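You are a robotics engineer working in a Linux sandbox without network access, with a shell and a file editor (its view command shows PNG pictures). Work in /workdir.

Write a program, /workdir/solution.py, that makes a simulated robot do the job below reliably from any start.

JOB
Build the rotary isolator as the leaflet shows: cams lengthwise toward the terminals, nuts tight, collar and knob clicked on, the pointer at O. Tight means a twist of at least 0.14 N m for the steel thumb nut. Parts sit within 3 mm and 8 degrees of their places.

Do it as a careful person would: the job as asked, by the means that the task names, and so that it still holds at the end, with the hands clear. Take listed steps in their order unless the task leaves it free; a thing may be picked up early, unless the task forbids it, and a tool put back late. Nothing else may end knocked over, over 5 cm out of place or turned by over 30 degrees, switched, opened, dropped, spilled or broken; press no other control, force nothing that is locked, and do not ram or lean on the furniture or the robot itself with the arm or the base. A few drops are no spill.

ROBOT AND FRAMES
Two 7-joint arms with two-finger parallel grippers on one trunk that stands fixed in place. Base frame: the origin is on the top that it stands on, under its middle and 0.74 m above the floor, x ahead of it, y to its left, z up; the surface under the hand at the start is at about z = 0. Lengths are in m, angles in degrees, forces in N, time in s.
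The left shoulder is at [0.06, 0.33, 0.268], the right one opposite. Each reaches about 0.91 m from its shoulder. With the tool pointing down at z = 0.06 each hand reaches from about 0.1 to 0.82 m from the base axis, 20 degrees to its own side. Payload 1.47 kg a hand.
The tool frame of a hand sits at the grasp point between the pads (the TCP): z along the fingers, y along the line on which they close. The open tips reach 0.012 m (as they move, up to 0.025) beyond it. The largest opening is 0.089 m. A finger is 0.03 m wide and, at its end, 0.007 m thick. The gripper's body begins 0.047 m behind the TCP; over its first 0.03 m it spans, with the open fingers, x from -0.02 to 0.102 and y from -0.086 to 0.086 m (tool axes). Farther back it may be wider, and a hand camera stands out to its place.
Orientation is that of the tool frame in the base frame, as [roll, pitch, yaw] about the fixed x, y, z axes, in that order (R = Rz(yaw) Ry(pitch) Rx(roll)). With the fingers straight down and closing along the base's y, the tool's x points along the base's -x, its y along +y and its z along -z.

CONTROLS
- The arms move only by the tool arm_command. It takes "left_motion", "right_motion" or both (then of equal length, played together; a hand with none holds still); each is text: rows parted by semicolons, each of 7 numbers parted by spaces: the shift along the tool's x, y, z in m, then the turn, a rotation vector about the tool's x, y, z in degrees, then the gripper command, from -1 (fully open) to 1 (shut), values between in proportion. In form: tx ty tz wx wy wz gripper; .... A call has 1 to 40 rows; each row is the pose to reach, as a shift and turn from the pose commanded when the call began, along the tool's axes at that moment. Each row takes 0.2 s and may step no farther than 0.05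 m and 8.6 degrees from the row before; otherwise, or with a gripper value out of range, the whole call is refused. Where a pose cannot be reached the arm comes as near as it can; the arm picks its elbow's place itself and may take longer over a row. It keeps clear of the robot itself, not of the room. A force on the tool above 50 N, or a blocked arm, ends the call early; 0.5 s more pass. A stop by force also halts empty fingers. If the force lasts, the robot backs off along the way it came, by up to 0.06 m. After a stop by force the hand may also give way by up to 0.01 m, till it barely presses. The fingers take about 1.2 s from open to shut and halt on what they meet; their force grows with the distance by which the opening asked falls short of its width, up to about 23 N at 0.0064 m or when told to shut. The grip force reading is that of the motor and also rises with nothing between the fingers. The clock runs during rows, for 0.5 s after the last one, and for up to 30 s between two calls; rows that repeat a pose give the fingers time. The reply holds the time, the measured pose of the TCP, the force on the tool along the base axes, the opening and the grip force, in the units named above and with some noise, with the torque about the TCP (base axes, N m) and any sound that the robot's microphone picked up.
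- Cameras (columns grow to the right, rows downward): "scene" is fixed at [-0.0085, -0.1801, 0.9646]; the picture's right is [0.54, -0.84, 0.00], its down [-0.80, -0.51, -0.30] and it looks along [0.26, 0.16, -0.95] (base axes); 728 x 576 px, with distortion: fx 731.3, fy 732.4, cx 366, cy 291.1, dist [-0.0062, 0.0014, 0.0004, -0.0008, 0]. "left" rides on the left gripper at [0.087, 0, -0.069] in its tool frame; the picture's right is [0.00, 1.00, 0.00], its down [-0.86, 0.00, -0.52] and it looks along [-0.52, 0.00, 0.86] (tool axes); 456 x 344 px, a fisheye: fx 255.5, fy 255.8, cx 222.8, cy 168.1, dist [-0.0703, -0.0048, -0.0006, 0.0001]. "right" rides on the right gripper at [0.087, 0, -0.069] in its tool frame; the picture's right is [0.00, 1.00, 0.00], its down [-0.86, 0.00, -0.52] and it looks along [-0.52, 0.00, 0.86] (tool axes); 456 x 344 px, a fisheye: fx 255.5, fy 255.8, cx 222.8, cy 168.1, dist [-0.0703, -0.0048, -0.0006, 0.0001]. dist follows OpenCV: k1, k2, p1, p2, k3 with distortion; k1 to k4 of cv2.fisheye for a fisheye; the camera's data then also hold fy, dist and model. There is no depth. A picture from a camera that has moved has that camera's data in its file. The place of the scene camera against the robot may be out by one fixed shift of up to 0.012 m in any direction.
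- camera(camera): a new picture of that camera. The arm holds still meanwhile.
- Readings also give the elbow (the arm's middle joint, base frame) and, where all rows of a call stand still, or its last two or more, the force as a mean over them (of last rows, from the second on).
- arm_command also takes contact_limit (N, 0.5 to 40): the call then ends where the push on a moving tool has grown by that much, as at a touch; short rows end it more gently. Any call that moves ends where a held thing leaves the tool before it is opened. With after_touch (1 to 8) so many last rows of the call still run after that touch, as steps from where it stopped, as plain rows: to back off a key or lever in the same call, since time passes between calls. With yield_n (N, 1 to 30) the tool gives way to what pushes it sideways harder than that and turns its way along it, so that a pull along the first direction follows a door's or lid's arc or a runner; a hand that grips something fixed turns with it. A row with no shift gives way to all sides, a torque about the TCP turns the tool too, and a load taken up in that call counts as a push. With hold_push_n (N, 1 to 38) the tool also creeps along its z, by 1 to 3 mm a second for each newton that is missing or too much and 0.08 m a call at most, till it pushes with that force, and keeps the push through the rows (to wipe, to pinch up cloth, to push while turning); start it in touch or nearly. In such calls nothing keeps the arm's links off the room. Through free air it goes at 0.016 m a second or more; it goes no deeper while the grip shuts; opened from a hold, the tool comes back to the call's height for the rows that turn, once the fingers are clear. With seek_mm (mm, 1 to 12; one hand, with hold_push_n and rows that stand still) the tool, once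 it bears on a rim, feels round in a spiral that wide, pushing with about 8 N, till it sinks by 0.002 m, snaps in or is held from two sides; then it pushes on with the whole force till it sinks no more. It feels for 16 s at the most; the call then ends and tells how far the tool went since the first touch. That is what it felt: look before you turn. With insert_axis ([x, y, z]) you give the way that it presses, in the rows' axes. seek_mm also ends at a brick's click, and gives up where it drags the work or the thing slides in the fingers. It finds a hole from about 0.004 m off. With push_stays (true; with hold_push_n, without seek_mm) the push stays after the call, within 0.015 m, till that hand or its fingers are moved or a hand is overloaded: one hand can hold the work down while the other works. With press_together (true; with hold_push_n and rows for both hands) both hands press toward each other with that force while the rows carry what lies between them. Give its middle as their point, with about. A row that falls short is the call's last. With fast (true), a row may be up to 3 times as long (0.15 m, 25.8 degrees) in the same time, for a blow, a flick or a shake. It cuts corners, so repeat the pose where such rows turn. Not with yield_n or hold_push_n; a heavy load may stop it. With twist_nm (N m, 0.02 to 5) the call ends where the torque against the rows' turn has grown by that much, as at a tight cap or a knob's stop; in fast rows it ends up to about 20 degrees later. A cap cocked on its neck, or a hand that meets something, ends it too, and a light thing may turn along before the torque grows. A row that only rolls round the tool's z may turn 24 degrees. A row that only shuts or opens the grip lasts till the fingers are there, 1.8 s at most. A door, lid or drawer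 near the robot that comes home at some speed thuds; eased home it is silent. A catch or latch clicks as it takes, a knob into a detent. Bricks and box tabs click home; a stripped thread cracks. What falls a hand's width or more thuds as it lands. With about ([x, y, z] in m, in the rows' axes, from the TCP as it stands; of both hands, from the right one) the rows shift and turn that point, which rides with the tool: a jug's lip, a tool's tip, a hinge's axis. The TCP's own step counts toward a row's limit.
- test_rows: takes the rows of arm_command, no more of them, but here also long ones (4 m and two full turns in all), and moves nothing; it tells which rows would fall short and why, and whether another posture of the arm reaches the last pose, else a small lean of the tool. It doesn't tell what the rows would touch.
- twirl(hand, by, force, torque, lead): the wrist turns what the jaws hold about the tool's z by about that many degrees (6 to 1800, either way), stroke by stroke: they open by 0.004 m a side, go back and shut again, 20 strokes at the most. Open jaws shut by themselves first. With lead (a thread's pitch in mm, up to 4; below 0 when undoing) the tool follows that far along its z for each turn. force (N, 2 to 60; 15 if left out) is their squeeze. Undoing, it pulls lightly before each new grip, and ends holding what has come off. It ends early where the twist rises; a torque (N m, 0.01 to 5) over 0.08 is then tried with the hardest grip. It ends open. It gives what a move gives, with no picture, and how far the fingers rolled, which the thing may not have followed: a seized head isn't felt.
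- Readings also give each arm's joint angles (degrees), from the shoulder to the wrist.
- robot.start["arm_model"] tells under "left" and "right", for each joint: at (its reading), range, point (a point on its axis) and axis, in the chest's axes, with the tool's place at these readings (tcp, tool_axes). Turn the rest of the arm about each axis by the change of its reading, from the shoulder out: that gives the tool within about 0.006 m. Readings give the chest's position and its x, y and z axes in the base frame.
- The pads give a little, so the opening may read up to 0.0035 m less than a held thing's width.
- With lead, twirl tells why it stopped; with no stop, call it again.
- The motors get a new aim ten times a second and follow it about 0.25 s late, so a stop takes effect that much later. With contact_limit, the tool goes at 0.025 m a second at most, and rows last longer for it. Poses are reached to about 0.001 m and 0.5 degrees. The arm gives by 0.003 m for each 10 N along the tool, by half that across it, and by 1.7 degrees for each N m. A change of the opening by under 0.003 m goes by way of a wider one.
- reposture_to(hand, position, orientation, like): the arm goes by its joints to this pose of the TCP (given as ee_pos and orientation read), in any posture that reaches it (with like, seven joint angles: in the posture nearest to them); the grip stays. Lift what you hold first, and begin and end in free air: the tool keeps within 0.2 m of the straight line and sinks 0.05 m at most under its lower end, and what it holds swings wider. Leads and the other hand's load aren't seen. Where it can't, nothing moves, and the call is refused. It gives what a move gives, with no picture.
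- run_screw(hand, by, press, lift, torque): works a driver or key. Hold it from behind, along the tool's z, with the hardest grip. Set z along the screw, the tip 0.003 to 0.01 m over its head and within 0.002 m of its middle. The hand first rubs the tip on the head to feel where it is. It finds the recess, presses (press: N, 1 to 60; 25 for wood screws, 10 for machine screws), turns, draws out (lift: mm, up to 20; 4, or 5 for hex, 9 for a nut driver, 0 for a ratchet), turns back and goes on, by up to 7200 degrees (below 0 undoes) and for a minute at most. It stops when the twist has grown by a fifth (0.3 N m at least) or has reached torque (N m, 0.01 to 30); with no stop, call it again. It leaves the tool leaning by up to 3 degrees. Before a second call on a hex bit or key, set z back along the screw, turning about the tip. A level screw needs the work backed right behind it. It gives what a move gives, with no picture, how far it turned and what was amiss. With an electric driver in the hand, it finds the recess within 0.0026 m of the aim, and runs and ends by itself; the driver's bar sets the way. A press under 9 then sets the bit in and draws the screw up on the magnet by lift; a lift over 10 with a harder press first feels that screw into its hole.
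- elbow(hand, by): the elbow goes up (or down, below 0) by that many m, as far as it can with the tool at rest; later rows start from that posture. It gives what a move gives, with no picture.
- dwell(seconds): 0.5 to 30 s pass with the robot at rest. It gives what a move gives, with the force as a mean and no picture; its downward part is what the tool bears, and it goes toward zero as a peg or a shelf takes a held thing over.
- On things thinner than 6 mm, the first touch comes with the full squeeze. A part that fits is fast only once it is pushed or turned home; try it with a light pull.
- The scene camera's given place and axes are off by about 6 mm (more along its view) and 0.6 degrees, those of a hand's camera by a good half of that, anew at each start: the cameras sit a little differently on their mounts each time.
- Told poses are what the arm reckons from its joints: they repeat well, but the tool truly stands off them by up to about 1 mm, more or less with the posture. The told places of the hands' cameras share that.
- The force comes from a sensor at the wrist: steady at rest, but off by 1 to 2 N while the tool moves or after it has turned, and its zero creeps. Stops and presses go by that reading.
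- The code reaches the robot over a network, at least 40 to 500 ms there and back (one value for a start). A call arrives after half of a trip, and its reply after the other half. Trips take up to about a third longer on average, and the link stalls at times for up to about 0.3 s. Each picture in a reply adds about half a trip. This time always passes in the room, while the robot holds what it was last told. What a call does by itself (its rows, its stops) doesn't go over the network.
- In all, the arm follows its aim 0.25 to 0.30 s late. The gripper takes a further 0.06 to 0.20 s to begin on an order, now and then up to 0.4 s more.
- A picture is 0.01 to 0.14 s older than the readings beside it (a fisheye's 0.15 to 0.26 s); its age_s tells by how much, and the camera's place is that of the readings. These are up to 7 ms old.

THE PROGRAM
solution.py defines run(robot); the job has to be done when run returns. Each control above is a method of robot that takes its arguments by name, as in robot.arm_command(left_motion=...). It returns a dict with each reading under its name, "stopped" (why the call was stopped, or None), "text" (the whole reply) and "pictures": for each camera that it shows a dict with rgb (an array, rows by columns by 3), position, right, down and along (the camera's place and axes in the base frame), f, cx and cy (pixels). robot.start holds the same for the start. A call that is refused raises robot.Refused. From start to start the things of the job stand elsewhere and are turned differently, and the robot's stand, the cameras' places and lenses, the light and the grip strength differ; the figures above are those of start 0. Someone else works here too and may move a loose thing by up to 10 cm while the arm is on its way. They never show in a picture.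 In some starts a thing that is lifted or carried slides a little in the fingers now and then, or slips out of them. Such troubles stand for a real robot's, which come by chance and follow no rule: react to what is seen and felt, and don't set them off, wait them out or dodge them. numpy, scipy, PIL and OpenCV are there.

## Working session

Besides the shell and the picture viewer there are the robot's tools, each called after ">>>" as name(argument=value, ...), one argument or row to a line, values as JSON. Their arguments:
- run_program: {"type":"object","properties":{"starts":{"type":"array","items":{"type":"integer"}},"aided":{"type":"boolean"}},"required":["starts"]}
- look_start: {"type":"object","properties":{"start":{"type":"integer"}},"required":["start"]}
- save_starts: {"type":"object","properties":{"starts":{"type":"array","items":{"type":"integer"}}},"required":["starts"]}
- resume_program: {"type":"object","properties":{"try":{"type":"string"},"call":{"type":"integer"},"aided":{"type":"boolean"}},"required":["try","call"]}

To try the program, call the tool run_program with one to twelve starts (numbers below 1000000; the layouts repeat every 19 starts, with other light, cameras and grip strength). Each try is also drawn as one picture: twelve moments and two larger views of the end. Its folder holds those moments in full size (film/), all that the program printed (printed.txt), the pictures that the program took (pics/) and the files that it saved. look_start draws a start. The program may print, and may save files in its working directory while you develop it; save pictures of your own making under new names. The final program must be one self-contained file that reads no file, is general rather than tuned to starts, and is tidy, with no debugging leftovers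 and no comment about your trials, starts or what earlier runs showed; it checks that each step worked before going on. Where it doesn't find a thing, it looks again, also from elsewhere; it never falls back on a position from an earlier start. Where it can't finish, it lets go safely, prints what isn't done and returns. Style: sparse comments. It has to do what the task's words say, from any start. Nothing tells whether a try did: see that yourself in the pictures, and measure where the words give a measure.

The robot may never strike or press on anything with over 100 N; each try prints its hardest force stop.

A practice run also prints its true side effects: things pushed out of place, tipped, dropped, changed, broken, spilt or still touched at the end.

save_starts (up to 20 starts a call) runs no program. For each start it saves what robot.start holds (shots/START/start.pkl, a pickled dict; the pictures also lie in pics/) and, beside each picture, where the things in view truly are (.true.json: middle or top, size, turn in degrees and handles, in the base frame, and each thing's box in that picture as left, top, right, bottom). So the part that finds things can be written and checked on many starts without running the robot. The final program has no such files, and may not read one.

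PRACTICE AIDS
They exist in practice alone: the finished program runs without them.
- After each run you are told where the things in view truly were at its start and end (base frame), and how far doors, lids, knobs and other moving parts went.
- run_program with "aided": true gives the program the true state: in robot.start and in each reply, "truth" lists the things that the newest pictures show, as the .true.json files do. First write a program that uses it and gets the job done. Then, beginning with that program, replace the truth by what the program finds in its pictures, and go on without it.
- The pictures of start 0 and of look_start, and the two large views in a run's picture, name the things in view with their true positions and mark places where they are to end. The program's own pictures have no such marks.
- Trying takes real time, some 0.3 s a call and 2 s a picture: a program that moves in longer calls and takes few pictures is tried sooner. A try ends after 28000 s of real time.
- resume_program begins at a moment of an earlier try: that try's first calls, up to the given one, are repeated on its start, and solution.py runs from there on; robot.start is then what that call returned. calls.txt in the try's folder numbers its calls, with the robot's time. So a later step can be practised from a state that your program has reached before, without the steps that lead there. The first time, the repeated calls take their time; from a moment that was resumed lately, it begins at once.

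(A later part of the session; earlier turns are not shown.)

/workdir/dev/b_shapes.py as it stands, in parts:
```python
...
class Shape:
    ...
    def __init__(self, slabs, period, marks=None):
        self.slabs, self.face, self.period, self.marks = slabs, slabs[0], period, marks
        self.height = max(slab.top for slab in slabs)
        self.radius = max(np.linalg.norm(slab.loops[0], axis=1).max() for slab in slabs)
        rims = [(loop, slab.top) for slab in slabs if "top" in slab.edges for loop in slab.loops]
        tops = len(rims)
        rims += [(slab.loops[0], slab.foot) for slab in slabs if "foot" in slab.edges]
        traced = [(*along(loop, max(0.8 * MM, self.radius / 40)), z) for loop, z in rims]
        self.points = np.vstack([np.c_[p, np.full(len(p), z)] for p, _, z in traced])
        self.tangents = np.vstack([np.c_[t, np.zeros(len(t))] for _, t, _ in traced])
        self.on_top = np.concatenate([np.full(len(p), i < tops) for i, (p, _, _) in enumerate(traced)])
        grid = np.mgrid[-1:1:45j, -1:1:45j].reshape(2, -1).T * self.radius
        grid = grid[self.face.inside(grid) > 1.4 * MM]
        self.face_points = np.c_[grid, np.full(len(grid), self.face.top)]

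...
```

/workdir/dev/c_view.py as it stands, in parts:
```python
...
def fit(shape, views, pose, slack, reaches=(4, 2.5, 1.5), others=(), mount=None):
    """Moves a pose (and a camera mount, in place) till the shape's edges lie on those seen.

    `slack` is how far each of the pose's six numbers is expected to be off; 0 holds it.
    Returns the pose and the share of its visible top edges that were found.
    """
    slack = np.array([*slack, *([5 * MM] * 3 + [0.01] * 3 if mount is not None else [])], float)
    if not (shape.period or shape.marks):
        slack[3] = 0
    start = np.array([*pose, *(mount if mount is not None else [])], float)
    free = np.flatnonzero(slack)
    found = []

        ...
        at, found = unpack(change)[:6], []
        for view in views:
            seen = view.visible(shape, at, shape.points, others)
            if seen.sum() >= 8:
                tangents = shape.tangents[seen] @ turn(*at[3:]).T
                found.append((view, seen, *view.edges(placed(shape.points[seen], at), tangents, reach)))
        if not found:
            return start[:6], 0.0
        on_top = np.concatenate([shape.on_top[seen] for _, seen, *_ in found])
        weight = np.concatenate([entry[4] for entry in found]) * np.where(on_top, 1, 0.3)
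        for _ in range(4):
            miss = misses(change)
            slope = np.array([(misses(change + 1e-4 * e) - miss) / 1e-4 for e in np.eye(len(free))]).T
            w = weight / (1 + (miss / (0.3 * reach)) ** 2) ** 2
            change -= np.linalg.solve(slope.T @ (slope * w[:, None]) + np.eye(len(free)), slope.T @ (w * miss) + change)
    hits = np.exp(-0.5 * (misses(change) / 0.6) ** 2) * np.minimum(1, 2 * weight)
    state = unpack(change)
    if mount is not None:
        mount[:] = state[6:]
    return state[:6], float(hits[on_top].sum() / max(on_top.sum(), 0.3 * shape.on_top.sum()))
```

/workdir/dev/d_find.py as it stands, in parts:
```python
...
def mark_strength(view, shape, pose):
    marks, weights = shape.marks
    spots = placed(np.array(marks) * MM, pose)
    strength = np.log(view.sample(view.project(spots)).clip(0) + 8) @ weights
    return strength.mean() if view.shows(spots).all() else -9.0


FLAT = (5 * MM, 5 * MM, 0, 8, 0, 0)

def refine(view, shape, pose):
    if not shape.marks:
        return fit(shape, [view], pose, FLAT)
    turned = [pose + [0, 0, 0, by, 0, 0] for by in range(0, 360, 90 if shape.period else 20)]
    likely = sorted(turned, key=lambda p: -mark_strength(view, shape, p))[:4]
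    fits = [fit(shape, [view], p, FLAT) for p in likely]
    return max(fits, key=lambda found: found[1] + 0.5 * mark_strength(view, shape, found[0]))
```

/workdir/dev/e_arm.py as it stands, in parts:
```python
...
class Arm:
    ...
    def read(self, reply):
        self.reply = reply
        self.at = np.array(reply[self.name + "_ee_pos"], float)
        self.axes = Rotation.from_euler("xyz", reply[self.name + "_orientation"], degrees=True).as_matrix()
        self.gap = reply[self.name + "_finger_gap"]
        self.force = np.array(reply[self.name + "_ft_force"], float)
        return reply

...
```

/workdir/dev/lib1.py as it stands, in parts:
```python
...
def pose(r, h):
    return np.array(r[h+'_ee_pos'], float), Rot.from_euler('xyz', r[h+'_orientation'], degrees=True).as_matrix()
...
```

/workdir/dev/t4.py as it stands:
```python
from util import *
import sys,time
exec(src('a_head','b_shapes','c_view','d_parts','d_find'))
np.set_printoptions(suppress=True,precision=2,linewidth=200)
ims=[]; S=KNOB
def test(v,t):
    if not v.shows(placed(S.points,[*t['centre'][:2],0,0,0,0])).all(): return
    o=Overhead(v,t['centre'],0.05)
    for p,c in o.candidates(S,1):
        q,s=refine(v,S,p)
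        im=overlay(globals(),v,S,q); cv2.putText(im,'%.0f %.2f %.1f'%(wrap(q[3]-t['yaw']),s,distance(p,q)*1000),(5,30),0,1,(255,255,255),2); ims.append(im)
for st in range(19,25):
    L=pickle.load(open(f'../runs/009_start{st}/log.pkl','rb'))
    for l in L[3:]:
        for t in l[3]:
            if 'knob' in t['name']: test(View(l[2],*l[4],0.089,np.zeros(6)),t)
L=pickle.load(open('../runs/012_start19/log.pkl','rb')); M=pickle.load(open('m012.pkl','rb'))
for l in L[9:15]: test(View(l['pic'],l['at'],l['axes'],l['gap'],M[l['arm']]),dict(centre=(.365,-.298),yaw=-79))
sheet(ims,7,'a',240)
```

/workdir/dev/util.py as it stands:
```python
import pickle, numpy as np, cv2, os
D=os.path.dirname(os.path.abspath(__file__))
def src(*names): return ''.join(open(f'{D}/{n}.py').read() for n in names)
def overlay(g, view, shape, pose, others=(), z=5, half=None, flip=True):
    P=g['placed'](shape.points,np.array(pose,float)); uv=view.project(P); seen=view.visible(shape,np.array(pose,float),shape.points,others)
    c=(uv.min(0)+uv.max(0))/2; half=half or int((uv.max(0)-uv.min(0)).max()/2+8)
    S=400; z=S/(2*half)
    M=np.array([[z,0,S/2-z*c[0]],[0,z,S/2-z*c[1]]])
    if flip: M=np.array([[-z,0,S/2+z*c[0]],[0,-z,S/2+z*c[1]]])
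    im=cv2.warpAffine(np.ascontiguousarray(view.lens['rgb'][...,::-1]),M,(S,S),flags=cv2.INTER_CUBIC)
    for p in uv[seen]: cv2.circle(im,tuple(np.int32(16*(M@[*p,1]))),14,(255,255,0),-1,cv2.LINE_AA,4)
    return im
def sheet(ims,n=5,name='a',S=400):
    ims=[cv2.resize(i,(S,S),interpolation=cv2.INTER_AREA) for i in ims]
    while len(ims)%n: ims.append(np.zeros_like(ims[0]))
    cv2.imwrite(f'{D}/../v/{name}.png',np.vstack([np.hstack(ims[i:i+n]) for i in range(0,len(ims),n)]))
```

View /workdir/v/a.png

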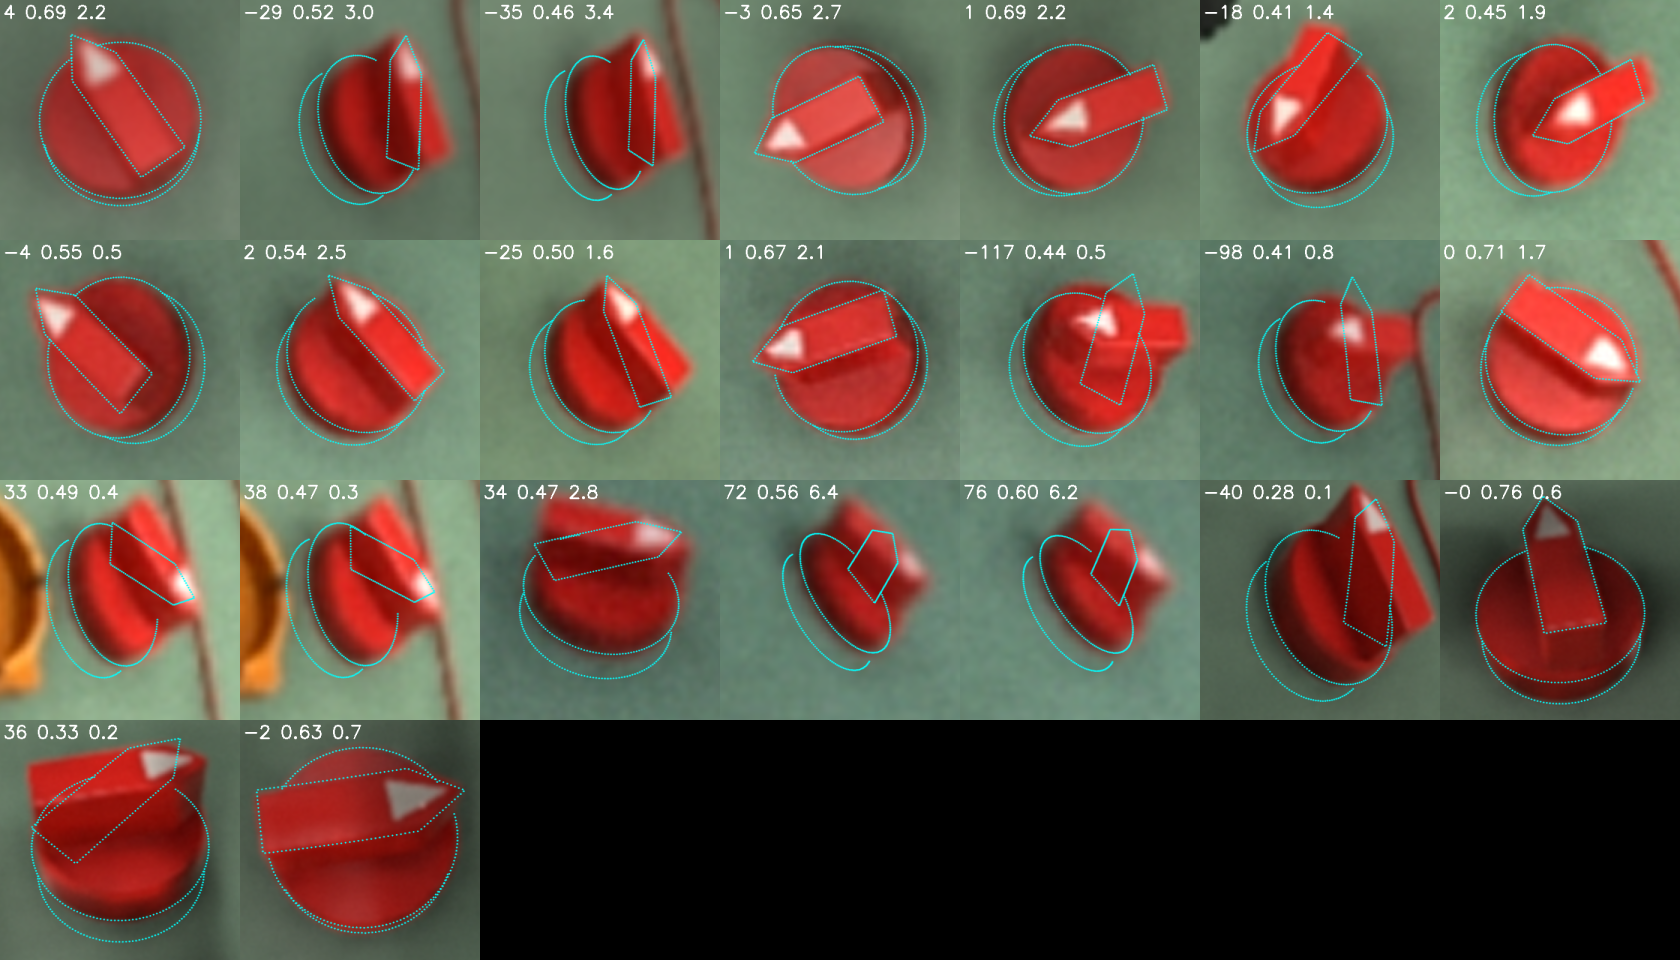

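```bash
cd /workdir/dev; python3 - <<'EOF'
s=open('d_find.py').read()
a=s.index('def refine')
s=s[:a]+'''def refine(view, shape, pose):
    """Fits a candidate; on glossy marked parts its outline may be that of the foot or of the top."""
    if not shape.marks:
        return fit(shape, [view], pose, FLAT)
    fits = []
    for drop in (0.0, 0.5 * shape.face.top, shape.face.top):
        spot = pose[:2] + (pose[:2] - view.eye[:2]) * drop / (view.eye[2] - shape.face.top)
        turned = [np.array([*spot, 0, pose[3] + by, 0, 0]) for by in range(0, 360, 90 if shape.period else 12)]
        fits += [fit(shape, [view], p, FLAT) for p in sorted(turned, key=lambda p: -mark_strength(view, shape, p))[:2]]
    return max(fits, key=lambda found: found[1] + 0.5 * mark_strength(view, shape, found[0]))


'''
open('d_find.py','w').write(s)
s=open('c_view.py').read()
s=s.replace('''        on_top = np.concatenate([shape.on_top[seen] for _, seen, *_ in found])
        weight = np.concatenate([entry[4] for entry in found]) * np.where(on_top, 1, 0.3)
''','''        worth = np.concatenate([shape.worth[seen] for _, seen, *_ in found])
        strength = np.concatenate([entry[4] for entry in found])
''').replace("w = weight / (1 +","w = worth * strength / (1 +").replace("np.minimum(1, 2 * weight)","np.minimum(1, 2 * strength)").replace("float(hits[on_top].sum() / max(on_top.sum(), 0.3 * shape.on_top.sum()))","float(hits @ worth / max(worth.sum(), 0.25 * shape.worth.sum()))").replace("visible top edges","visible edges")
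open('c_view.py','w').write(s)
s=open('b_shapes.py').read()
s=s.replace("self.on_top = np.concatenate([np.full(len(p), i < tops) for","self.worth = np.concatenate([np.full(len(p), 1 if i < tops else 0.4) for")
open('b_shapes.py','w').write(s)
EOF
python3 t4.py
```

```text
(no output)
```

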